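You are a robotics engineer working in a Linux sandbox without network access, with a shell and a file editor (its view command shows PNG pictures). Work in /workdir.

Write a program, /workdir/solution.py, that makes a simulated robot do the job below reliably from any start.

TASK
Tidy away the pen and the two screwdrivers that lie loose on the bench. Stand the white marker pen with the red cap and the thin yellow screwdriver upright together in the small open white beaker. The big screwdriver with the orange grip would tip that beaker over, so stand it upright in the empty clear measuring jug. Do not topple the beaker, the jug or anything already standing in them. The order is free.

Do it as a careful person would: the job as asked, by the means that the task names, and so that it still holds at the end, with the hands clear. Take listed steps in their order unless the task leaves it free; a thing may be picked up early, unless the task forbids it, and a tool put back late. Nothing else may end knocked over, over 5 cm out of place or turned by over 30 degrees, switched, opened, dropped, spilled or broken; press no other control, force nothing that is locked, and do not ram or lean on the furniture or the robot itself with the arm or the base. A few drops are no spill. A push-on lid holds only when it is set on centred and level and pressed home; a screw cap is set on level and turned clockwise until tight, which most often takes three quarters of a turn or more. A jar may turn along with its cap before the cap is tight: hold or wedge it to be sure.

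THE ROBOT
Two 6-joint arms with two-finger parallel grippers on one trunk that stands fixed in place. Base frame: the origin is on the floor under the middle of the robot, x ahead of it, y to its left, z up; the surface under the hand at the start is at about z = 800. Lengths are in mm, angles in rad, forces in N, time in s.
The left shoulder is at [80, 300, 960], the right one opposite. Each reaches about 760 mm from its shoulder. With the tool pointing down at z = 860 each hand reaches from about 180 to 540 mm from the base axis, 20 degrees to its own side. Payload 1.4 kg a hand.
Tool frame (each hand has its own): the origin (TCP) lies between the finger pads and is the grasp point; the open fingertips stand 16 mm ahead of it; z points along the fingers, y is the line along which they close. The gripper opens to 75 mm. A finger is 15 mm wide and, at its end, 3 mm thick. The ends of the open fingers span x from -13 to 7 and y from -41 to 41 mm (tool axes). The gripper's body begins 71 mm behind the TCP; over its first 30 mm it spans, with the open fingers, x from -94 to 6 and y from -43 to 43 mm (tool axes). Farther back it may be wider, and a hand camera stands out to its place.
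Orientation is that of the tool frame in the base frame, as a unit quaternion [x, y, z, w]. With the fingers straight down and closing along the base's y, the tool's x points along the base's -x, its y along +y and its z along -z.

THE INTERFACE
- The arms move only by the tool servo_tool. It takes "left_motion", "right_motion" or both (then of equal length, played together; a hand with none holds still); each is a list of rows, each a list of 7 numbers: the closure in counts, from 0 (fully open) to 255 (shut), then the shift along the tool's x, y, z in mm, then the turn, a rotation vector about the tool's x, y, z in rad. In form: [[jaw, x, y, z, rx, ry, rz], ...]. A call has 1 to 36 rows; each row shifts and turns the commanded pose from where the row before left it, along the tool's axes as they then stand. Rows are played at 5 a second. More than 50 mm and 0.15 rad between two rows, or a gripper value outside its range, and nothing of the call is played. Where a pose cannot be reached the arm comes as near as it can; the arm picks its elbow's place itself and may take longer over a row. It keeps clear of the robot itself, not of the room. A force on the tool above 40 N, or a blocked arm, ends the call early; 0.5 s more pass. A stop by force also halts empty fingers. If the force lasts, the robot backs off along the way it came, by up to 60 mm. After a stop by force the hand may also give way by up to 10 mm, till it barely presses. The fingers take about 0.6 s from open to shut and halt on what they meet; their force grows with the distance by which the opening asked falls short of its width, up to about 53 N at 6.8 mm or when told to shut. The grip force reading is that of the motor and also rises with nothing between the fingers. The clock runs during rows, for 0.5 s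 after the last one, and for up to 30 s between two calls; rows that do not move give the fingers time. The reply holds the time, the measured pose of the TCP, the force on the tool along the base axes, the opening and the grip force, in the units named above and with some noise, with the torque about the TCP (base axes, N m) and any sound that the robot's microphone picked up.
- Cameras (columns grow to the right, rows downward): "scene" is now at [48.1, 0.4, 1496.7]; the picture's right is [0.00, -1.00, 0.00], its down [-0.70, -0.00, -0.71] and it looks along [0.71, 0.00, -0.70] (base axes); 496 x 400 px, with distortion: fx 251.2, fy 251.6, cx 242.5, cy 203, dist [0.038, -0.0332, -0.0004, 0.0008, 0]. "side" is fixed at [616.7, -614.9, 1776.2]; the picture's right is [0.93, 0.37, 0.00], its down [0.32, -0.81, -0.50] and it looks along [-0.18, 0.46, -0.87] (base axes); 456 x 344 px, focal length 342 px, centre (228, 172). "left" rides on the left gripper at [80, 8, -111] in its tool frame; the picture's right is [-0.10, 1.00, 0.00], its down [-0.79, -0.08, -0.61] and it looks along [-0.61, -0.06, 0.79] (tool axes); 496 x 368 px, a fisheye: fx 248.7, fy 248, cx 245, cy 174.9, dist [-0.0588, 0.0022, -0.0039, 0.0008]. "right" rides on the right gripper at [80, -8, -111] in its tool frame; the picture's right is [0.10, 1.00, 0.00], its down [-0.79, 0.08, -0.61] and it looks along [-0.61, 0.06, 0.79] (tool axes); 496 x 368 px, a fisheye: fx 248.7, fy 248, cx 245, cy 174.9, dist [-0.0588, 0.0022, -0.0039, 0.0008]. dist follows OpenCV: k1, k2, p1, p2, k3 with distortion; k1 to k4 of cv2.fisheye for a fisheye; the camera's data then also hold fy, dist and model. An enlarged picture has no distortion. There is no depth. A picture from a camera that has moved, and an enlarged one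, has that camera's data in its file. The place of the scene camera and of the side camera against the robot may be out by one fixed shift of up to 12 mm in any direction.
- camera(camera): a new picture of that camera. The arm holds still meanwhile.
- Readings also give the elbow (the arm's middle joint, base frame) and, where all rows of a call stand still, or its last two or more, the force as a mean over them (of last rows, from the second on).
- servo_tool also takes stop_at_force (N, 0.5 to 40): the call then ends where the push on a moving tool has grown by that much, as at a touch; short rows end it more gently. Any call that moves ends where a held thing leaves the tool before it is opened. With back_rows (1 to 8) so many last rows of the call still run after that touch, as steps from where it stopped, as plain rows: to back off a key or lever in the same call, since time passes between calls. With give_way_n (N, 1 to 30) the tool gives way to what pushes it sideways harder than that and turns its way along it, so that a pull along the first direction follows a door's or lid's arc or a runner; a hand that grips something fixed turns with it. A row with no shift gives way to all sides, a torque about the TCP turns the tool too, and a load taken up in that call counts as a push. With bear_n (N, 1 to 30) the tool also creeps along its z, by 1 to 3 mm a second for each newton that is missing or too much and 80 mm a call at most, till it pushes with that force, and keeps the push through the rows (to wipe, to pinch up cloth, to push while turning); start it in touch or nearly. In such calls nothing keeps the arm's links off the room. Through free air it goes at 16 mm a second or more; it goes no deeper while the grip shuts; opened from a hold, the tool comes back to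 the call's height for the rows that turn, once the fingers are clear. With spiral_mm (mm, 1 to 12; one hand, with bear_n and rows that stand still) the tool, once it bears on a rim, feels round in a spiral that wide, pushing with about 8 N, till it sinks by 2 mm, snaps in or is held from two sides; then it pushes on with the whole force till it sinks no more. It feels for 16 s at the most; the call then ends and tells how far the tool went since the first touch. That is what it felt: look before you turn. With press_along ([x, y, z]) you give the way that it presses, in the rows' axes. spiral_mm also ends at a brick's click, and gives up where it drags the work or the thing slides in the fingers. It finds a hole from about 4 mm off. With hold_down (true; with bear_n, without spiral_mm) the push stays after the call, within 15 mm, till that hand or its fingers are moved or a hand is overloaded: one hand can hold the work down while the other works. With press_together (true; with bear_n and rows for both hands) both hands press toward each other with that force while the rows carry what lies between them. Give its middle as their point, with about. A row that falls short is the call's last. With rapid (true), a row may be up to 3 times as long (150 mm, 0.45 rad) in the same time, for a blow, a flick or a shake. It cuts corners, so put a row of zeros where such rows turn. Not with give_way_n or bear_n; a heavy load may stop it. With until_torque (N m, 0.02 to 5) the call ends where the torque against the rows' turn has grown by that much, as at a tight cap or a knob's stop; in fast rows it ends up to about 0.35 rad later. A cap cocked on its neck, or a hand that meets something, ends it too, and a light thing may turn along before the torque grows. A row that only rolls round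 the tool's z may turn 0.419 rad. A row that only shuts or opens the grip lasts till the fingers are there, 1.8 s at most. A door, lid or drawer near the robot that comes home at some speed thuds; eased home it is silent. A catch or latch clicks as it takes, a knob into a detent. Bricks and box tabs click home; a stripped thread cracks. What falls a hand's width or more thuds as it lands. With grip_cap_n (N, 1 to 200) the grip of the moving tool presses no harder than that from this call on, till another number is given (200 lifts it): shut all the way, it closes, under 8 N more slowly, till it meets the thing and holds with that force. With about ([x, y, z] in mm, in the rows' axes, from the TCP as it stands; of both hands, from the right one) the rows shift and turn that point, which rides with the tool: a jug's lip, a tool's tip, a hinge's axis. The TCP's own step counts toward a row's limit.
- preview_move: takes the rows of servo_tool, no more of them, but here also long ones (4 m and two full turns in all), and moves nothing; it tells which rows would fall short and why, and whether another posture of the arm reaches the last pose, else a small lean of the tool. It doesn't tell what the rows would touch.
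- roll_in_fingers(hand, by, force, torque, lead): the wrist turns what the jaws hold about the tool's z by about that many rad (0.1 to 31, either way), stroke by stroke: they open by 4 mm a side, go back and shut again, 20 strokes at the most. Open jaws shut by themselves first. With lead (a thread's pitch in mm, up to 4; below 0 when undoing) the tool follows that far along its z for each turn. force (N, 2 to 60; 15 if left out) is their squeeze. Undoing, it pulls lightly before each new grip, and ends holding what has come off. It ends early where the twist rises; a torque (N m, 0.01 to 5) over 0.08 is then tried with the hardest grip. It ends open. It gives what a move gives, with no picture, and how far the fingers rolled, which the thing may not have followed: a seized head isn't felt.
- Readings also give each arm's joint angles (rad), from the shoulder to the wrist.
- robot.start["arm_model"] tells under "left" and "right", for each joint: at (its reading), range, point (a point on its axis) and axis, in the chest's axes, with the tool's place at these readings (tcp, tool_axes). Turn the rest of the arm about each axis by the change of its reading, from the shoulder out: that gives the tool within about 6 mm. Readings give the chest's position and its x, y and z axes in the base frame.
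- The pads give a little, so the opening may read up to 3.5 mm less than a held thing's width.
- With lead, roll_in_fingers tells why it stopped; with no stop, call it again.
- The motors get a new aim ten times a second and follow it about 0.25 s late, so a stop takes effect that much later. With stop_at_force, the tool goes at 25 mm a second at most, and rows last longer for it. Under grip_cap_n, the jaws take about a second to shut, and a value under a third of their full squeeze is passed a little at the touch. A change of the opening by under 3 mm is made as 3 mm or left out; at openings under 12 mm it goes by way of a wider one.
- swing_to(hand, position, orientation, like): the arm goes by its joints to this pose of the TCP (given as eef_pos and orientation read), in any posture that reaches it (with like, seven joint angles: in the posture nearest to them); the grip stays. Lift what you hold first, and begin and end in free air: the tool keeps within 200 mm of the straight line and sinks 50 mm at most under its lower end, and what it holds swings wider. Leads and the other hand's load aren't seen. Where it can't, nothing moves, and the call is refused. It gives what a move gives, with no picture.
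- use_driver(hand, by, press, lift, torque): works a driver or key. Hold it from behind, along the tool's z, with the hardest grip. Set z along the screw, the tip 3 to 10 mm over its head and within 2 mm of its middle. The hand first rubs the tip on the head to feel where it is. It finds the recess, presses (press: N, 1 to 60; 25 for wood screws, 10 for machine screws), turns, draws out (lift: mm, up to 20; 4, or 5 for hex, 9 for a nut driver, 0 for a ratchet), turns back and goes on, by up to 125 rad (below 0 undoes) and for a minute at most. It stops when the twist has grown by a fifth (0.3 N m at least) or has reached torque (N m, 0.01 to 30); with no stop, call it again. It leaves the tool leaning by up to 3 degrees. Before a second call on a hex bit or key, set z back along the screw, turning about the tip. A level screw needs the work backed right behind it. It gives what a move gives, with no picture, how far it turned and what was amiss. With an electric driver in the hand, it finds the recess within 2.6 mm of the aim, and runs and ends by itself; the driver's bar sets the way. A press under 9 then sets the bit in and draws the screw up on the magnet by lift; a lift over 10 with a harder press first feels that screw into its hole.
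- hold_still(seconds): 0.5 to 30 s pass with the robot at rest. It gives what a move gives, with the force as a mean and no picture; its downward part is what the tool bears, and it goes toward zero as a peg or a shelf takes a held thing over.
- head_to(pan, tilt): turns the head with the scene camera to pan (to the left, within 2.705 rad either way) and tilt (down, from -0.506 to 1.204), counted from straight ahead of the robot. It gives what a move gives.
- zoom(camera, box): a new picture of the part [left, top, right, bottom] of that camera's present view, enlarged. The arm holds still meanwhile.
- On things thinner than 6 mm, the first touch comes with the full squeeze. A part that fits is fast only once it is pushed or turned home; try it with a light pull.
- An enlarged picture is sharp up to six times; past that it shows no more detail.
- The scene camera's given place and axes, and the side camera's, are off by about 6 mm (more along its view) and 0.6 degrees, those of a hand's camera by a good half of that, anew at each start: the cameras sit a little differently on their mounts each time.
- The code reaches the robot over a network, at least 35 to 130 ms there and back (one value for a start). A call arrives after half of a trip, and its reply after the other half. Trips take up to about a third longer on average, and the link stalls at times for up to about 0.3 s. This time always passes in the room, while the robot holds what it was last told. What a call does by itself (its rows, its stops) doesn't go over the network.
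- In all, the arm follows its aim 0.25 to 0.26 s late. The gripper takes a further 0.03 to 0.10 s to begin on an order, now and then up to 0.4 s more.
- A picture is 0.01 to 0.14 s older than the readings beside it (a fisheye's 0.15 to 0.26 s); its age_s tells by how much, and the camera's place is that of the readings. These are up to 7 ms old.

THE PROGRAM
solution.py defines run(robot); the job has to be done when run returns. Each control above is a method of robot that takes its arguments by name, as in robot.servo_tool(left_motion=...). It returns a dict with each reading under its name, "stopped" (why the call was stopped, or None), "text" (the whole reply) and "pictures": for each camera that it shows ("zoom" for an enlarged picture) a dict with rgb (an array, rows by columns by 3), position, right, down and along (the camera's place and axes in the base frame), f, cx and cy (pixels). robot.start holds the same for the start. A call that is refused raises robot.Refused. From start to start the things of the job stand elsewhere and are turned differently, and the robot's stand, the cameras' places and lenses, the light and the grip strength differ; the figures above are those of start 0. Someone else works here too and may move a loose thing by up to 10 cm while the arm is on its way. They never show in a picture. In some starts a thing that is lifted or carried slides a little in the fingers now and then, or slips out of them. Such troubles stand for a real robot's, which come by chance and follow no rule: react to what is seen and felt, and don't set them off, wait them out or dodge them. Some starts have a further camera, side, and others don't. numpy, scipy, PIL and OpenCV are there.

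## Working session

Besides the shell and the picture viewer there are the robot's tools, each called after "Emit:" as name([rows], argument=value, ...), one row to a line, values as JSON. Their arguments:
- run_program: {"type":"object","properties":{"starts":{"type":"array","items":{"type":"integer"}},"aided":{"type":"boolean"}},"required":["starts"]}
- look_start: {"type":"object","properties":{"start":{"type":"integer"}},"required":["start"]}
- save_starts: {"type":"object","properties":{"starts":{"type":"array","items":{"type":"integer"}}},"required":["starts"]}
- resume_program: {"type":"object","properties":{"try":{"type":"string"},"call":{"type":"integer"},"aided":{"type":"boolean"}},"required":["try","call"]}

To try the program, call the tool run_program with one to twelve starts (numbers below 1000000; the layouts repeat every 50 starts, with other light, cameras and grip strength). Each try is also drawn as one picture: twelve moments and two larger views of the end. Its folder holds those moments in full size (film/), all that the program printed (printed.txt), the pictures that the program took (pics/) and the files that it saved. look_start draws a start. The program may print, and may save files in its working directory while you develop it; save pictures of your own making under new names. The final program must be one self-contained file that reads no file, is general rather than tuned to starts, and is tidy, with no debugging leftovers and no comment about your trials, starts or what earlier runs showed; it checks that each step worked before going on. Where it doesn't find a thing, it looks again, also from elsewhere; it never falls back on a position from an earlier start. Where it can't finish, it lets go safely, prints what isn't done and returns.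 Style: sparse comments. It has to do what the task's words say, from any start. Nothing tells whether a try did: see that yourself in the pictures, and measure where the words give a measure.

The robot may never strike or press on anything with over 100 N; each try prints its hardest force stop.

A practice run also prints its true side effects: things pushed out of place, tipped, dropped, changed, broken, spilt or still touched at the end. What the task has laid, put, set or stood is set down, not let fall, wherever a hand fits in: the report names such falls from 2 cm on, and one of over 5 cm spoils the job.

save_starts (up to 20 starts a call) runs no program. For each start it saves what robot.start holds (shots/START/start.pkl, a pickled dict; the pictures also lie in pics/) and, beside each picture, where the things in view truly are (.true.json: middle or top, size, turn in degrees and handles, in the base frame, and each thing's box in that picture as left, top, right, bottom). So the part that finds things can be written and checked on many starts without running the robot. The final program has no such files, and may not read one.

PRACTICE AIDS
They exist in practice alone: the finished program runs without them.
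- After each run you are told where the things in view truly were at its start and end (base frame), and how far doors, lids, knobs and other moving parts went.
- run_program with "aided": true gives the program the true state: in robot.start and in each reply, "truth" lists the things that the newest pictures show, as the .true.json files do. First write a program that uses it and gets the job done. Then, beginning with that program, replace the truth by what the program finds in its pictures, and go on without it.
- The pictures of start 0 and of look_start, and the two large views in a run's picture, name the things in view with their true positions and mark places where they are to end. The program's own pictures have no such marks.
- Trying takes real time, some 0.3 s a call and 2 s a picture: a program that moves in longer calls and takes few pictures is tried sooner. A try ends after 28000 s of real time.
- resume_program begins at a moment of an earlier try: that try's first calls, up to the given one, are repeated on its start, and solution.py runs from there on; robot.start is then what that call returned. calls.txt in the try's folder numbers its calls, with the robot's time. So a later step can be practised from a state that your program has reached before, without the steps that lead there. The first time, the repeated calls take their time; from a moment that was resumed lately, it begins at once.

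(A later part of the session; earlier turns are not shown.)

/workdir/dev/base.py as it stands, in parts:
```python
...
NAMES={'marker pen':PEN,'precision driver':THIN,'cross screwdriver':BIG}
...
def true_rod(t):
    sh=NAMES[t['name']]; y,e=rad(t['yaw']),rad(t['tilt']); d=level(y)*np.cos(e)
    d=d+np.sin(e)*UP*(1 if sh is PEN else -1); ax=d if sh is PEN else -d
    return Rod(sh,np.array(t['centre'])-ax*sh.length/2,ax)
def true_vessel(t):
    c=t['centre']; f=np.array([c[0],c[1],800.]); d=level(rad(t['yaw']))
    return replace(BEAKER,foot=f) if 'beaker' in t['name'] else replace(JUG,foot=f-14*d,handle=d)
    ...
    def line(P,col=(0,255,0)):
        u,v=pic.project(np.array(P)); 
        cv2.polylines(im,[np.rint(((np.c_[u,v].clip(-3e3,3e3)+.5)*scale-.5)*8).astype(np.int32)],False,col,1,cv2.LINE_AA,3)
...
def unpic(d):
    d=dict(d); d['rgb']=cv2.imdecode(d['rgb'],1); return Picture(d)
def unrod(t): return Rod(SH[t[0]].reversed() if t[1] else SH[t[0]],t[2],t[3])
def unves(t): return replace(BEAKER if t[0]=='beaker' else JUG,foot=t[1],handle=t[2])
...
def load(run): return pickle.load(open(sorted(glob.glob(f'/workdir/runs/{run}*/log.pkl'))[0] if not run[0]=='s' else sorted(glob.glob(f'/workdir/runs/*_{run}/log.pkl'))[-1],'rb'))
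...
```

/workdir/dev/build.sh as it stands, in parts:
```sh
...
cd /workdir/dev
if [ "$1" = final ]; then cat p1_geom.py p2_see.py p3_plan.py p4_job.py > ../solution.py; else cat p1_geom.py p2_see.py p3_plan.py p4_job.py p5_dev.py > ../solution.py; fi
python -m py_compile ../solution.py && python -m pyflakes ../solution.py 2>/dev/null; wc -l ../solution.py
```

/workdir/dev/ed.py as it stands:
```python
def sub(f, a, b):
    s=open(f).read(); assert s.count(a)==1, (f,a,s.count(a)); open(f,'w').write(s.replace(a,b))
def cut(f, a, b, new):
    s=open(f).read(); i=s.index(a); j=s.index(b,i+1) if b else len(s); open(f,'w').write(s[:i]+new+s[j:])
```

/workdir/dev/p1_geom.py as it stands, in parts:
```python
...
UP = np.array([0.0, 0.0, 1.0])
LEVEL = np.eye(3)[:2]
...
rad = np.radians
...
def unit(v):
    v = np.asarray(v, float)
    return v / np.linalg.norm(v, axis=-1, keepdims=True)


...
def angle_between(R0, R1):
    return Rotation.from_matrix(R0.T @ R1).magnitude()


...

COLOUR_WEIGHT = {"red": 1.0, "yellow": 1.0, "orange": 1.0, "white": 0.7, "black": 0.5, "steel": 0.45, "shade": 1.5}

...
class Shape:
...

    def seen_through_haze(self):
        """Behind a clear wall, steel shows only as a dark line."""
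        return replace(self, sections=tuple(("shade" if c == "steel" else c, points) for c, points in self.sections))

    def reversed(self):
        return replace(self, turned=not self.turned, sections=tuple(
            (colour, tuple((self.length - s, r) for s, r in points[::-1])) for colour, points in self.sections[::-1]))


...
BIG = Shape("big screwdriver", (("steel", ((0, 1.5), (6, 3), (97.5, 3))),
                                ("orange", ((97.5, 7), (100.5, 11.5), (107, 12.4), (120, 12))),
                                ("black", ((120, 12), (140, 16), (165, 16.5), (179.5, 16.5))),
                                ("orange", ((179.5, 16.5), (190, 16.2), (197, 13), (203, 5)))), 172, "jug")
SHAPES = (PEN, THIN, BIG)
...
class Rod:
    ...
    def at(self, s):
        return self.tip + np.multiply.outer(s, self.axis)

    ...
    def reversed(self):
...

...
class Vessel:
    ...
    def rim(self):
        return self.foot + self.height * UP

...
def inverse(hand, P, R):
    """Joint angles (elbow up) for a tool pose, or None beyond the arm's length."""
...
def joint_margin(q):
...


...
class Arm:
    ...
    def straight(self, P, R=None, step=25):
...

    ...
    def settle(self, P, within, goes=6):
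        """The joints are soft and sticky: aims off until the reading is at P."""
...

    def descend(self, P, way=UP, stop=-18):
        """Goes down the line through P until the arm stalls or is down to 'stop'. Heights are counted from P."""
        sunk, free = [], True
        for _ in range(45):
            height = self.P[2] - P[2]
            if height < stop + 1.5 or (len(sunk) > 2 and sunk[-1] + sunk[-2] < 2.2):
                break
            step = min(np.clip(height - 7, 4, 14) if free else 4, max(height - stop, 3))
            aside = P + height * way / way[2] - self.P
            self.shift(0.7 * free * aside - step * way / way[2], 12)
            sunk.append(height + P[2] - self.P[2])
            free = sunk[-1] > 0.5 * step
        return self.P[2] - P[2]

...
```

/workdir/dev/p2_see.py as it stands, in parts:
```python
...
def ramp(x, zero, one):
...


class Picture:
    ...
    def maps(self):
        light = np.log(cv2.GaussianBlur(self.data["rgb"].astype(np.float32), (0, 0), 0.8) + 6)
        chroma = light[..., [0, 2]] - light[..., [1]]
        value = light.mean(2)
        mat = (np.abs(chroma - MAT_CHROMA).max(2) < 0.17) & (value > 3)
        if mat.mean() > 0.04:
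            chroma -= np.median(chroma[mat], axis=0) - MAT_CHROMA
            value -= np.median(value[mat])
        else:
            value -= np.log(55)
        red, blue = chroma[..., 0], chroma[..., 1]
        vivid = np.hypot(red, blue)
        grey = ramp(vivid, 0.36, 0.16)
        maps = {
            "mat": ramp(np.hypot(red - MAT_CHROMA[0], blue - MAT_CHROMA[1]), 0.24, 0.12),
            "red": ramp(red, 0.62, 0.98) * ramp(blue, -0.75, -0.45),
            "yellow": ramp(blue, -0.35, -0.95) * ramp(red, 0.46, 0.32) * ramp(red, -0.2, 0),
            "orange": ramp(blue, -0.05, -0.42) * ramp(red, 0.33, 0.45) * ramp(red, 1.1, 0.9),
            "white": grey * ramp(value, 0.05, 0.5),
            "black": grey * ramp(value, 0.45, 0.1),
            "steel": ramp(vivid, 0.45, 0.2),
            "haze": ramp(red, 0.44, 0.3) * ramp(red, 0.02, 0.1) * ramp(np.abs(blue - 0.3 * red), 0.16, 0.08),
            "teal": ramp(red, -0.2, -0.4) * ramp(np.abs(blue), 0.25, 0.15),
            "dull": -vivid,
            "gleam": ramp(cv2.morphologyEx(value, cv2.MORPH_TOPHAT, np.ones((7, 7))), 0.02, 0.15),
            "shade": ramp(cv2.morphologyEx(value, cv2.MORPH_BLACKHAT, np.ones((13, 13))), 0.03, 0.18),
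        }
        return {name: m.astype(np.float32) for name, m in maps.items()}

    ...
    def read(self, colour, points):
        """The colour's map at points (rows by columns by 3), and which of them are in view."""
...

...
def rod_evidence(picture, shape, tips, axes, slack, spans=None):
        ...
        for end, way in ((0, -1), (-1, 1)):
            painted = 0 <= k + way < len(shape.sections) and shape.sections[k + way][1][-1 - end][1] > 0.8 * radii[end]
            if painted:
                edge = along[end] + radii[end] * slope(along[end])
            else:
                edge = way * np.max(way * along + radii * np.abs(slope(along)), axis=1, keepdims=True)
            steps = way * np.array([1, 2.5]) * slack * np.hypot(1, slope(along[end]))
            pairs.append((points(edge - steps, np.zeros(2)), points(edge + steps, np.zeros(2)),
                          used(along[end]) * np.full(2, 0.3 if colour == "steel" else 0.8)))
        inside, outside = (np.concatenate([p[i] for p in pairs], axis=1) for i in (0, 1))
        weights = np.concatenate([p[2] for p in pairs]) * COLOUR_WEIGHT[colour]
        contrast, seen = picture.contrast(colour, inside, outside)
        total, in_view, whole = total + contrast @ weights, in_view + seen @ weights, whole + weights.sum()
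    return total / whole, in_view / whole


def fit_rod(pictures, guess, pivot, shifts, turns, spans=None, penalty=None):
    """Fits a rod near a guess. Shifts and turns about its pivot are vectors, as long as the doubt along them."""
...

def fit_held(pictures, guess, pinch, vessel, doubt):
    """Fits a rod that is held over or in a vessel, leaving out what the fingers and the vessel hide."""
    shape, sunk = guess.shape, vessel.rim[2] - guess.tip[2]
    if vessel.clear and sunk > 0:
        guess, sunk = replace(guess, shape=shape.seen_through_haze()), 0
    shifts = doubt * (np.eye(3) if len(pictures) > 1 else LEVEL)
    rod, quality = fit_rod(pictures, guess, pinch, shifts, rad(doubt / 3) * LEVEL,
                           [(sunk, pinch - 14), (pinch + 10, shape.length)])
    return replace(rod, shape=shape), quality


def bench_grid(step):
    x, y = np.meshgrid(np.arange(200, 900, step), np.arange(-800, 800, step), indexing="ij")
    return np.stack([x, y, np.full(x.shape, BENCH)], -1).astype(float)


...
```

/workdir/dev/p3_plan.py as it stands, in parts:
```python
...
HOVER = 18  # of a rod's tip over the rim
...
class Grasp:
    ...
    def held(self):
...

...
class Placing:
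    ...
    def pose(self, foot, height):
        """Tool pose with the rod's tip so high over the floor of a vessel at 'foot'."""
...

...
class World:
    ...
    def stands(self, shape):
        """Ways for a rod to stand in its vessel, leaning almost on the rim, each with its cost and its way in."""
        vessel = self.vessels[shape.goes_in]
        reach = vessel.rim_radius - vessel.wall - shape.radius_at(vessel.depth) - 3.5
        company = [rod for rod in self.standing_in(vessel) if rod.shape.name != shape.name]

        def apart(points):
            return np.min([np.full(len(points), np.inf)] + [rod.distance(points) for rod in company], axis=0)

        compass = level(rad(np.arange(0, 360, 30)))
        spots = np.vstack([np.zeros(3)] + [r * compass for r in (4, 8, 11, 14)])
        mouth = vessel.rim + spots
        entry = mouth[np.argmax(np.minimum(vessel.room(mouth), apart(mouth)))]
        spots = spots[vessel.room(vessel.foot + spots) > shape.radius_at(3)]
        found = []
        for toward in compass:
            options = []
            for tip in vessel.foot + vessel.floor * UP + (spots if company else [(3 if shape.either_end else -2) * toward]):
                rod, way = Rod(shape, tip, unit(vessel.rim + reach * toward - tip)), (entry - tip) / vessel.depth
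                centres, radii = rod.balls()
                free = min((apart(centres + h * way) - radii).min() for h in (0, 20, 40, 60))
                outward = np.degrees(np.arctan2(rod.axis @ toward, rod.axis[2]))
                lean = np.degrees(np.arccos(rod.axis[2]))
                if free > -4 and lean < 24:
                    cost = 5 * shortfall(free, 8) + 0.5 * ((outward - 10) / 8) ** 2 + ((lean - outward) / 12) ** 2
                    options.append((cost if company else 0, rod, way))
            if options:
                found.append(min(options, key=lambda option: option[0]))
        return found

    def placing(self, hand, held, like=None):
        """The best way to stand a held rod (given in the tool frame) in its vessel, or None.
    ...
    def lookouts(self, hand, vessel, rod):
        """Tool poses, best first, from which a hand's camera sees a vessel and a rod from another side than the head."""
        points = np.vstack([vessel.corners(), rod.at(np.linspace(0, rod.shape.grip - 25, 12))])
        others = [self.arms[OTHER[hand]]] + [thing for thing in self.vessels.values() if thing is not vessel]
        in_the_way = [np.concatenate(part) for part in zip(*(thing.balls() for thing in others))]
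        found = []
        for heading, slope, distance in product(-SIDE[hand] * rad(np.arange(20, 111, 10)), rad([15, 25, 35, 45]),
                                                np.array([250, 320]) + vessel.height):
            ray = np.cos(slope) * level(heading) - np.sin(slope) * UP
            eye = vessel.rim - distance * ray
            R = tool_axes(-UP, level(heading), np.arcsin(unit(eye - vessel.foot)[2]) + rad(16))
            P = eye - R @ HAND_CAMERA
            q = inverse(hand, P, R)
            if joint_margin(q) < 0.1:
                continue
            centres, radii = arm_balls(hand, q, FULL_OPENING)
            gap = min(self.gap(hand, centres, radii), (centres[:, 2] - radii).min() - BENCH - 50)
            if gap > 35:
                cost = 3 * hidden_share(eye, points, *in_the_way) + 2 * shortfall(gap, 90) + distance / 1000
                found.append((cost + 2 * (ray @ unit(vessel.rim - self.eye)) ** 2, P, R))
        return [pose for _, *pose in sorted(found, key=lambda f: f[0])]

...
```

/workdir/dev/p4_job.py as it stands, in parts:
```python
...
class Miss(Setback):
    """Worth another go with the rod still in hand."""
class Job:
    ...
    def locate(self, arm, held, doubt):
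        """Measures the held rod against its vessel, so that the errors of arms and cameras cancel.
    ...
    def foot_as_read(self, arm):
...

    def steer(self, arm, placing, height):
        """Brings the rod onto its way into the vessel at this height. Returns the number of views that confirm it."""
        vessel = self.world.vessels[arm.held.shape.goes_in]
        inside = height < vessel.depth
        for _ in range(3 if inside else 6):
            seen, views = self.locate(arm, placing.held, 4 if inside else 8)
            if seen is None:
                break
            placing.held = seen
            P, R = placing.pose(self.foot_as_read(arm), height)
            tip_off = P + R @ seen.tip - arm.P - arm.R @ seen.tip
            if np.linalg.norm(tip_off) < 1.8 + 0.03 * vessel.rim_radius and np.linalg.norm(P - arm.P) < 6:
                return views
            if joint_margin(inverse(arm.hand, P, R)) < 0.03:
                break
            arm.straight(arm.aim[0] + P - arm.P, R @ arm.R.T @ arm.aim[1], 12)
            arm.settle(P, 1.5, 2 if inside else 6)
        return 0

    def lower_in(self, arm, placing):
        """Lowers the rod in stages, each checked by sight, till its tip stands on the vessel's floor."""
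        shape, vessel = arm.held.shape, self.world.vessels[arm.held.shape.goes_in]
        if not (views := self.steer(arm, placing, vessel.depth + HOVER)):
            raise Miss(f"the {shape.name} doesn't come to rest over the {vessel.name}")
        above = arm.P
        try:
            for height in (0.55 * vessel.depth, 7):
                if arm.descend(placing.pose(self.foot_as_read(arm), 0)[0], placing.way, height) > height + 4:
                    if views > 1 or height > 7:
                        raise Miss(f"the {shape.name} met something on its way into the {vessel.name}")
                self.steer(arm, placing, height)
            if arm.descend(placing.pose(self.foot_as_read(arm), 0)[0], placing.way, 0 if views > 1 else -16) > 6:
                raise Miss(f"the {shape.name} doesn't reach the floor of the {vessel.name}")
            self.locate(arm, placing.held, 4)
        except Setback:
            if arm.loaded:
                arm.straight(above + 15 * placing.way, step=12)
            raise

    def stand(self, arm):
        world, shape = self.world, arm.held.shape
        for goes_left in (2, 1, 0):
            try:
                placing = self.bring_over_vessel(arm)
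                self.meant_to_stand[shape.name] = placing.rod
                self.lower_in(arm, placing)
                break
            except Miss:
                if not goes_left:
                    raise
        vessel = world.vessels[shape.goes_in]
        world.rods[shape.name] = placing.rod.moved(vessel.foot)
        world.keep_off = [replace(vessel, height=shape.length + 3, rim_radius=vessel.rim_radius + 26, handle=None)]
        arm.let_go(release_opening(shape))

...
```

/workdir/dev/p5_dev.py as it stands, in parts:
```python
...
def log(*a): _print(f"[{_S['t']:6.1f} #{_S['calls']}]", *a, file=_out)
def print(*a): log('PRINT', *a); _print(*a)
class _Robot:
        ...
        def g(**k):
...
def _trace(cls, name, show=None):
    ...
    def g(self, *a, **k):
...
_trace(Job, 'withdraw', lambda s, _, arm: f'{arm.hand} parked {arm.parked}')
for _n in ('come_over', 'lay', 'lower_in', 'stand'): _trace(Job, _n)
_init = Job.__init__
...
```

View /workdir/dev/m1.png

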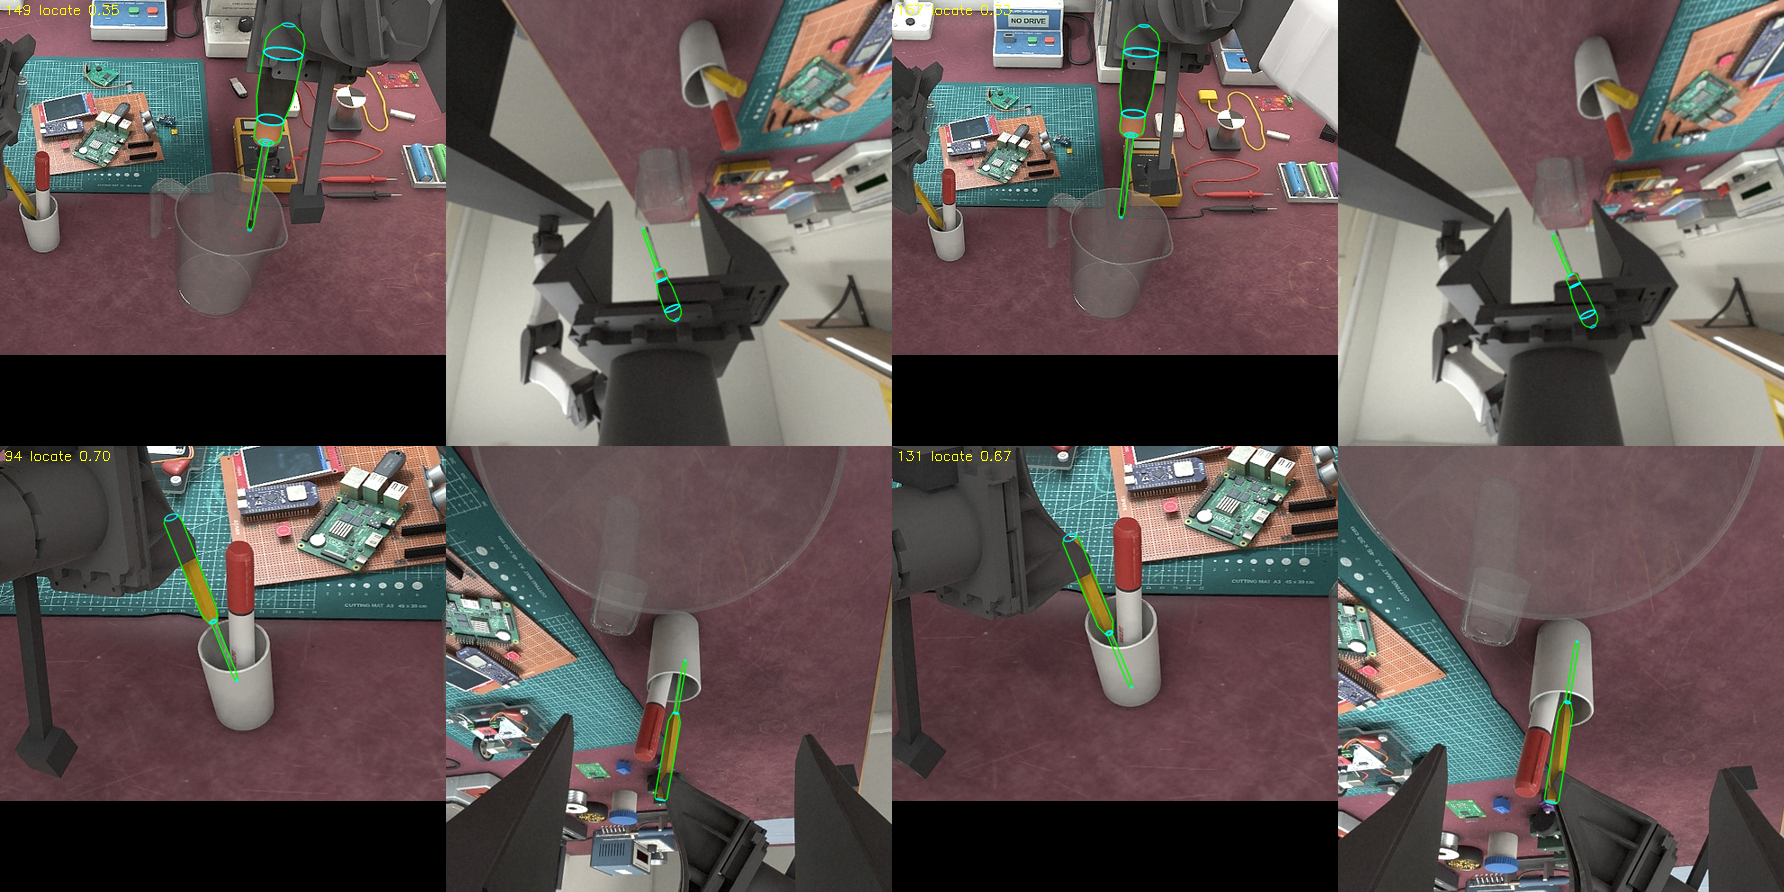

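```bash
cd /workdir/dev; mkdir -p bak2; cp p*.py bak2/; cat > t20.py <<'E'
exec(open('/workdir/dev/base.py').read())
from multiprocessing import Pool
TN={v.name:k for k,v in NAMES.items()}; VN={'beaker':'concentrate beaker','jug':'measuring jug'}
def one(a):
    run,i=a; e=LL[run][i]; g=unrod(e['guess']); v=unves(e['vessels'][g.shape.goes_in]); pics=[unpic(e['pic'])]+[unpic(p) for p in e['more']]
    r,q=fit_held(pics,g,e['pivot'],v,8)
    t=true_rod(e['truth'][TN[g.shape.name]]); tv=true_vessel(e['truth'][VN[v.name]])
    if t.axis@r.axis<0: t=t.reversed()
    L=g.shape.length
    err=r.at(L/2-6*(g.shape.name==BIG.name))-v.foot-(t.at(L/2)-tv.foot)
    return g.shape.name,run,g.tip[2]>v.rim[2],q,e['q'],err,np.degrees(r.axis-t.axis)[:2]
LL={d.split('/')[-1]:pickle.load(open(d+'/log.pkl','rb')) for a in sys.argv[1:] for d in sorted(glob.glob(f'/workdir/runs/{a}*'))}
jobs=[(r,i) for r,L in LL.items() for i,e in enumerate(L) if e['tag']=='locate']
with Pool(8) as p: res=p.map(one,jobs)
for sh in SHAPES:
    for run in LL:
        for above in (True,False):
            x=[r for r in res if r[0]==sh.name and r[1]==run and r[2]==above]
            if x: print(sh.name[:4],run,'above' if above else 'in   ',len(x),'q %.2f (min %.2f) was %.2f'%(np.mean([r[3] for r in x]),min(r[3] for r in x),np.mean([r[4] for r in x])),'err',np.mean([r[5] for r in x],0),'sd',np.std([r[5] for r in x],0),'ax',np.mean([r[6] for r in x],0),np.std([r[6] for r in x],0))
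E
nproc; export OMP_NUM_THREADS=1; python t20.py 018
python - <<'E'
from ed import *
sub('p1_geom.py','''"steel": 0.45, "shade": 1.5}''','''"steel": 0.45, "wire": 1.2}''')
sub('p1_geom.py','''    def seen_through_haze(self):
        """Behind a clear wall, steel shows only as a dark line."""
        return replace(self, sections=tuple(("shade" if c == "steel" else c, points) for c, points in self.sections))
''','''    def held_up(self):
        """Against grey things and behind a clear wall, steel shows only as a thin line."""
        return replace(self, sections=tuple(("wire" if c == "steel" else c, points) for c, points in self.sections))
''')
sub('p2_see.py','''            "shade": ramp(cv2.morphologyEx(value, cv2.MORPH_BLACKHAT, np.ones((13, 13))), 0.03, 0.18),
        }
''','''        }
        maps["wire"] = np.maximum(ramp(cv2.morphologyEx(value, cv2.MORPH_BLACKHAT, np.ones((13, 13))), 0.03, 0.18),
                                  cv2.morphologyEx(maps["steel"], cv2.MORPH_TOPHAT, np.ones((13, 13))))
''')
sub('p2_see.py','''    shape, sunk = guess.shape, vessel.rim[2] - guess.tip[2]
    if vessel.clear and sunk > 0:
        guess, sunk = replace(guess, shape=shape.seen_through_haze()), 0
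''','''    shape, sunk = guess.shape, 0 if vessel.clear else vessel.rim[2] - guess.tip[2]
''')
sub('p2_see.py','''fit_rod(pictures, guess, pinch, shifts, rad(doubt / 3) * LEVEL,''','''fit_rod(pictures, replace(guess, shape=shape.held_up()), pinch, shifts, rad(doubt / 3) * LEVEL,''')
sub('p2_see.py','''0.3 if colour == "steel" else 0.8''','''0.3 if colour in ("steel", "wire") else 0.8''')
E
echo; python t20.py 018
```

```text
2
mark 018_start11 above 4 q 0.72 (min 0.68) was 0.71 err [ 3.   2.3 -2.4] sd [1.2 0.7 1.3] ax [1.6 0.9] [0.6 0.3]
mark 018_start11 in    5 q 0.83 (min 0.79) was 0.83 err [ 0.   0.4 -1.1] sd [1.1 0.7 0.6] ax [1.3 1.2] [1.2 0.5]
mark 018_start14 above 3 q 0.65 (min 0.49) was 0.70 err [ 1.5 -1.2 -1.6] sd [0.5 0.5 0.5] ax [ 1.4 -1.6] [1.9 4.2]
mark 018_start14 in    5 q 0.81 (min 0.73) was 0.81 err [-0.5 -1.2 -1. ] sd [0.3 0.3 1. ] ax [ 1.9 -2.3] [0.9 0.8]
mark 018_start16 above 3 q 0.75 (min 0.71) was 0.75 err [ 1.4 -0.7 -1.4] sd [0.1 0.2 0.3] ax [ 1.1 -0.3] [0.2 0.1]
mark 018_start16 in    4 q 0.70 (min 0.68) was 0.70 err [-0.  -0.2  0.7] sd [0.6 0.6 0.8] ax [-2.2 -0.7] [0.7 0.5]
mark 018_start9 above 3 q 0.63 (min 0.59) was 0.62 err [ 0.7  2.  -1.8] sd [0.7 0.4 0.6] ax [1.1 0.2] [0.3 0.3]
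mark 018_start9 in    6 q 0.79 (min 0.72) was 0.79 err [ 0.3  1.7 -0.6] sd [0.3 0.7 0.4] ax [-1.1 -2.4] [1.  0.9]
thin 018_start11 above 3 q 0.76 (min 0.76) was 0.76 err [2.7 2.8 0.1] sd [1.1 0.9 1.6] ax [1.9 8.3] [1.6 2. ]
thin 018_start11 in    6 q 0.80 (min 0.79) was 0.80 err [0.9 1.3 0.1] sd [0.7 0.6 1.9] ax [3.3 6.5] [1.9 1.7]
thin 018_start14 above 4 q 0.80 (min 0.76) was 0.80 err [ 0.1 -0.3  0.8] sd [0.6 0.3 0.3] ax [-0.1 -1.1] [0.6 0.3]
thin 018_start14 in    6 q 0.75 (min 0.69) was 0.76 err [3.6 0.3 0.7] sd [2.3 0.6 0.3] ax [ 0.  -3.3] [2.1 0.8]
thin 018_start16 above 7 q 0.77 (min 0.74) was 0.77 err [ 0.4 -0.5  2. ] sd [0.7 0.4 0.6] ax [16.  15.2] [6.9 6.7]
thin 018_start16 in    10 q 0.70 (min 0.67) was 0.70 err [-0.5 -0.2  1.6] sd [0.8 0.3 0.5] ax [19.3 19.6] [1.7 1.6]
thin 018_start9 above 3 q 0.69 (min 0.65) was 0.70 err [0.6 2.2 0.9] sd [0.3 0.5 0.7] ax [-14.3   6.7] [2.2 6.6]
thin 018_start9 in    4 q 0.78 (min 0.73) was 0.80 err [-0.2  0.4  0.6] sd [0.3 0.2 0.2] ax [-14.7   1.6] [1.  0.1]
big  018_start11 above 5 q 0.38 (min 0.27) was 0.40 err [ 6.5 -0.6  1.9] sd [7.7 3.5 5.4] ax [ 0.2 -0.9] [1.4 0.8]
big  018_start11 in    6 q 0.54 (min 0.51) was 0.55 err [ 9.  -2.7 -5. ] sd [1.8 0.1 0.8] ax [-0.8 -1.2] [0.5 0.4]
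big  018_start14 above 5 q 0.39 (min 0.36) was 0.40 err [-6.2  1.7  5.4] sd [1.3 0.2 1. ] ax [ 2.  -1.9] [0.7 0.7]
big  018_start14 in    6 q 0.51 (min 0.48) was 0.52 err [ 2.3 -0.3 -5.2] sd [1.3 0.7 2.8] ax [-3.2 -1.1] [1.2 0.3]
big  018_start16 above 23 q 0.33 (min 0.30) was 0.33 err [ 3.3 -1.2 -0.9] sd [2.6 1.1 2.9] ax [-0.6 -0.9] [1.6 0.5]
big  018_start16 in    5 q 0.59 (min 0.57) was 0.60 err [ 5.2  0.2 -6.1] sd [0.9 0.5 0.7] ax [-0.8 -0.6] [0.9 0.5]
big  018_start9 above 4 q 0.36 (min 0.35) was 0.37 err [2.4 1.9 0.5] sd [1.7 0.2 0.9] ax [ 1.3 -0.7] [0.6 0.1]
big  018_start9 in    7 q 0.54 (min 0.51) was 0.56 err [ 4.3  0.7 -6.4] sd [0.8 0.4 2. ] ax [-1.3 -0.8] [0.6 0.2]

mark 018_start11 above 4 q 0.72 (min 0.68) was 0.71 err [ 3.   2.3 -2.4] sd [1.2 0.7 1.3] ax [1.6 0.9] [0.6 0.3]
mark 018_start11 in    5 q 0.83 (min 0.79) was 0.83 err [ 0.   0.4 -1.1] sd [1.1 0.7 0.6] ax [1.3 1.2] [1.2 0.5]
mark 018_start14 above 3 q 0.65 (min 0.49) was 0.70 err [ 1.5 -1.2 -1.6] sd [0.5 0.5 0.5] ax [ 1.4 -1.6] [1.9 4.2]
mark 018_start14 in    5 q 0.81 (min 0.73) was 0.81 err [-0.5 -1.2 -1. ] sd [0.3 0.3 1. ] ax [ 1.9 -2.3] [0.9 0.8]
mark 018_start16 above 3 q 0.75 (min 0.71) was 0.75 err [ 1.4 -0.7 -1.4] sd [0.1 0.2 0.3] ax [ 1.1 -0.3] [0.2 0.1]
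mark 018_start16 in    4 q 0.70 (min 0.68) was 0.70 err [-0.  -0.2  0.7] sd [0.6 0.6 0.8] ax [-2.2 -0.7] [0.7 0.5]
mark 018_start9 above 3 q 0.63 (min 0.59) was 0.62 err [ 0.7  2.  -1.8] sd [0.7 0.4 0.6] ax [1.1 0.2] [0.3 0.3]
mark 018_start9 in    6 q 0.79 (min 0.72) was 0.79 err [ 0.3  1.7 -0.6] sd [0.3 0.7 0.4] ax [-1.1 -2.4] [1.  0.9]
thin 018_start11 above 3 q 0.64 (min 0.59) was 0.76 err [2.7 2.7 0.5] sd [1.1 0.8 1.4] ax [2.  8.8] [1.4 2.4]
thin 018_start11 in    6 q 0.75 (min 0.61) was 0.80 err [0.9 1.4 0.3] sd [0.4 1.  2.3] ax [3.  6.4] [2.1 2.4]
thin 018_start14 above 4 q 0.64 (min 0.60) was 0.80 err [ 0.4 -0.2  0.4] sd [0.1 0.3 0.6] ax [-0.7 -1.3] [1.2 0.4]
thin 018_start14 in    6 q 0.68 (min 0.60) was 0.76 err [4.  0.4 0.9] sd [2.4 0.6 0.6] ax [-0.6 -3.4] [2.2 0.9]
thin 018_start16 above 7 q 0.57 (min 0.48) was 0.77 err [ 0.3 -0.4  1.9] sd [0.6 0.4 0.8] ax [15.8 13.9] [6.8 6. ]
thin 018_start16 in    10 q 0.64 (min 0.55) was 0.70 err [-0.5  0.2  1.7] sd [0.8 0.7 0.7] ax [19.2 17.8] [1.8 2.5]
thin 018_start9 above 3 q 0.58 (min 0.53) was 0.70 err [0.7 2.2 1.9] sd [0.3 1.3 0.6] ax [-14.    8.8] [3.3 4.7]
thin 018_start9 in    4 q 0.73 (min 0.53) was 0.80 err [-0.2  0.2  0.6] sd [0.3 0.5 0.1] ax [-14.7   2. ] [1.  0.7]
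big  018_start11 above 5 q 0.48 (min 0.42) was 0.40 err [13.4 -3.3 -3.2] sd [1.9 0.9 3. ] ax [-1.8 -0.6] [0.6 0.2]
big  018_start11 in    6 q 0.52 (min 0.50) was 0.55 err [ 8.8 -2.6 -4.3] sd [1.9 0.3 1.1] ax [-1.1 -1. ] [0.5 0.3]
big  018_start14 above 5 q 0.47 (min 0.44) was 0.40 err [-0.8  0.4  3.1] sd [0.7 0.3 0.9] ax [-3.9 -0.8] [0.3 0.6]
big  018_start14 in    6 q 0.50 (min 0.47) was 0.52 err [2.6 0.1 0.3] sd [1.1 0.4 1.1] ax [-4.4 -0.7] [1.  0.4]
big  018_start16 above 23 q 0.49 (min 0.41) was 0.33 err [ 6.7 -1.3 -4.7] sd [2.7 1.1 2.6] ax [-1.1 -1.4] [1.2 0.7]
big  018_start16 in    5 q 0.55 (min 0.54) was 0.60 err [ 5.1  0.4 -3.8] sd [1.1 0.2 1.1] ax [-1.8 -0.7] [0.8 0.5]
big  018_start9 above 4 q 0.48 (min 0.47) was 0.37 err [ 6.8  1.9 -4.5] sd [1.3 0.3 1.2] ax [-0.9 -0.9] [0.7 0.2]
big  018_start9 in    7 q 0.53 (min 0.50) was 0.56 err [ 4.4  0.9 -1.3] sd [0.9 0.4 1.8] ax [-2.4 -0.7] [0.8 0.1]
```

```bash
cd /workdir/dev; python - <<'E'
from ed import *
cut('p2_see.py','def fit_held(','def bench_grid','''def fit_held(pictures, guess, pinch, vessel, doubt):
    """Fits a rod that is held over or in a vessel, leaving out what the fingers and the vessel hide."""
    shape, hidden = guess.shape, 0 if vessel.clear else vessel.rim[2] - guess.tip[2]
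    shifts = doubt * (np.eye(3) if len(pictures) > 1 else LEVEL)
    turns = rad(doubt / 3) * LEVEL * (hidden < 10)
    rod, quality = fit_rod(pictures, replace(guess, shape=shape.held_up() if vessel.clear else shape), pinch,
                           shifts, turns, [(hidden, pinch - 14), (pinch + 10, shape.length)])
    return replace(rod, shape=shape), quality


''')
sub('p1_geom.py','''    def descend(self, P, way=UP, stop=-18):
        """Goes down the line through P until the arm stalls or is down to 'stop'. Heights are counted from P."""''',
'''    def descend(self, P, way=UP, stop=-18, patience=2):
        """Goes down the line through P until the arm stalls or is down to 'stop'. Heights are counted from P."""''')
sub('p1_geom.py','(len(sunk) > 2 and sunk[-1] + sunk[-2] < 2.2)','(len(sunk) > patience and np.mean(sunk[-patience:]) < 1.1)')
sub('p3_plan.py','''        for toward in compass:
            options = []
            for tip in vessel.foot + vessel.floor * UP + (spots if company else [(3 if shape.either_end else -2) * toward]):
''','''        for toward in compass if vessel.handle is None else compass[compass @ vessel.handle > -0.8]:
            options = []
            for tip in vessel.foot + vessel.floor * UP + (spots if company else [4 * toward]):
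''')
sub('p3_plan.py','np.arcsin(unit(eye - vessel.foot)[2]) + rad(16))','np.arcsin(unit(eye - vessel.foot)[2]) + rad(12))')
cut('p4_job.py','    def steer(','    def stand(self','''    def steer(self, arm, placing, height):
        """Brings the rod onto its way into the vessel at this height. Returns the number of views that confirm it."""
        vessel = self.world.vessels[arm.held.shape.goes_in]
        inside = height < vessel.depth
        for _ in range(3 if inside else 6):
            seen, views = self.locate(arm, placing.held, 4 if inside else 8)
            if seen is None:
                break
            placing.held = seen
            P, R = placing.pose(self.foot_as_read(arm), height)
            lower_part = seen.at(np.array([0, max(vessel.depth - height, 30)]))
            off = P + lower_part @ R.T - arm.P - lower_part @ arm.R.T
            askew = angle_between(R, arm.R) > rad(4)
            if np.linalg.norm(off * (1, 1, 0.5), axis=1).max() < 1 + inside + 0.055 * vessel.rim_radius and not askew:
                return views
            if joint_margin(inverse(arm.hand, P, R)) < 0.03:
                break
            if askew or not inside:
                arm.straight(arm.aim[0] + P - arm.P, R @ arm.R.T @ arm.aim[1], 12)
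            arm.settle(P + (R - arm.R) @ lower_part.mean(0), 1.5, 3 if inside else 6)
        return 0

    def lower_in(self, arm, placing):
        """Lowers the rod in stages, each checked by sight, till its tip stands on the vessel's floor."""
        shape, vessel = arm.held.shape, self.world.vessels[arm.held.shape.goes_in]

        def down_to(height, patience):
            return arm.descend(placing.pose(self.foot_as_read(arm), 0)[0], placing.way, height, patience)

        if not (views := self.steer(arm, placing, vessel.depth + HOVER)):
            raise Miss(f"the {shape.name} doesn't come to rest over the {vessel.name}")
        above, height_known = arm.P, views > 1 and not vessel.clear
        try:
            for height, patience in ((0.55 * vessel.depth, 2), (7, 3)):
                if down_to(height, patience) > height + (4 if height_known else 14):
                    raise Miss(f"the {shape.name} met something on its way into the {vessel.name}")
                self.steer(arm, placing, height)
            if down_to(0 if height_known else -16, 2) > (6 if height_known else 14):
                raise Miss(f"the {shape.name} doesn't reach the floor of the {vessel.name}")
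        except Setback:
            if arm.loaded:
                arm.straight(above + 15 * placing.way, step=12)
            raise

''')
sub('p5_dev.py',"for _n in ('come_over', 'lay', 'lower_in', 'stand'): _trace(Job, _n)","""_li = Job.lower_in
def _l(self, arm, placing):
    _li(self, arm, placing); keep = copy(self.world.vessels), copy(self.world.rods)
    if _T: self.locate(arm, placing.held, 4)
Job.lower_in = _l
for _n in ('come_over', 'lay', 'lower_in', 'stand'): _trace(Job, _n)""")
E
./build.sh
```

```text
1610 ../solution.py
```

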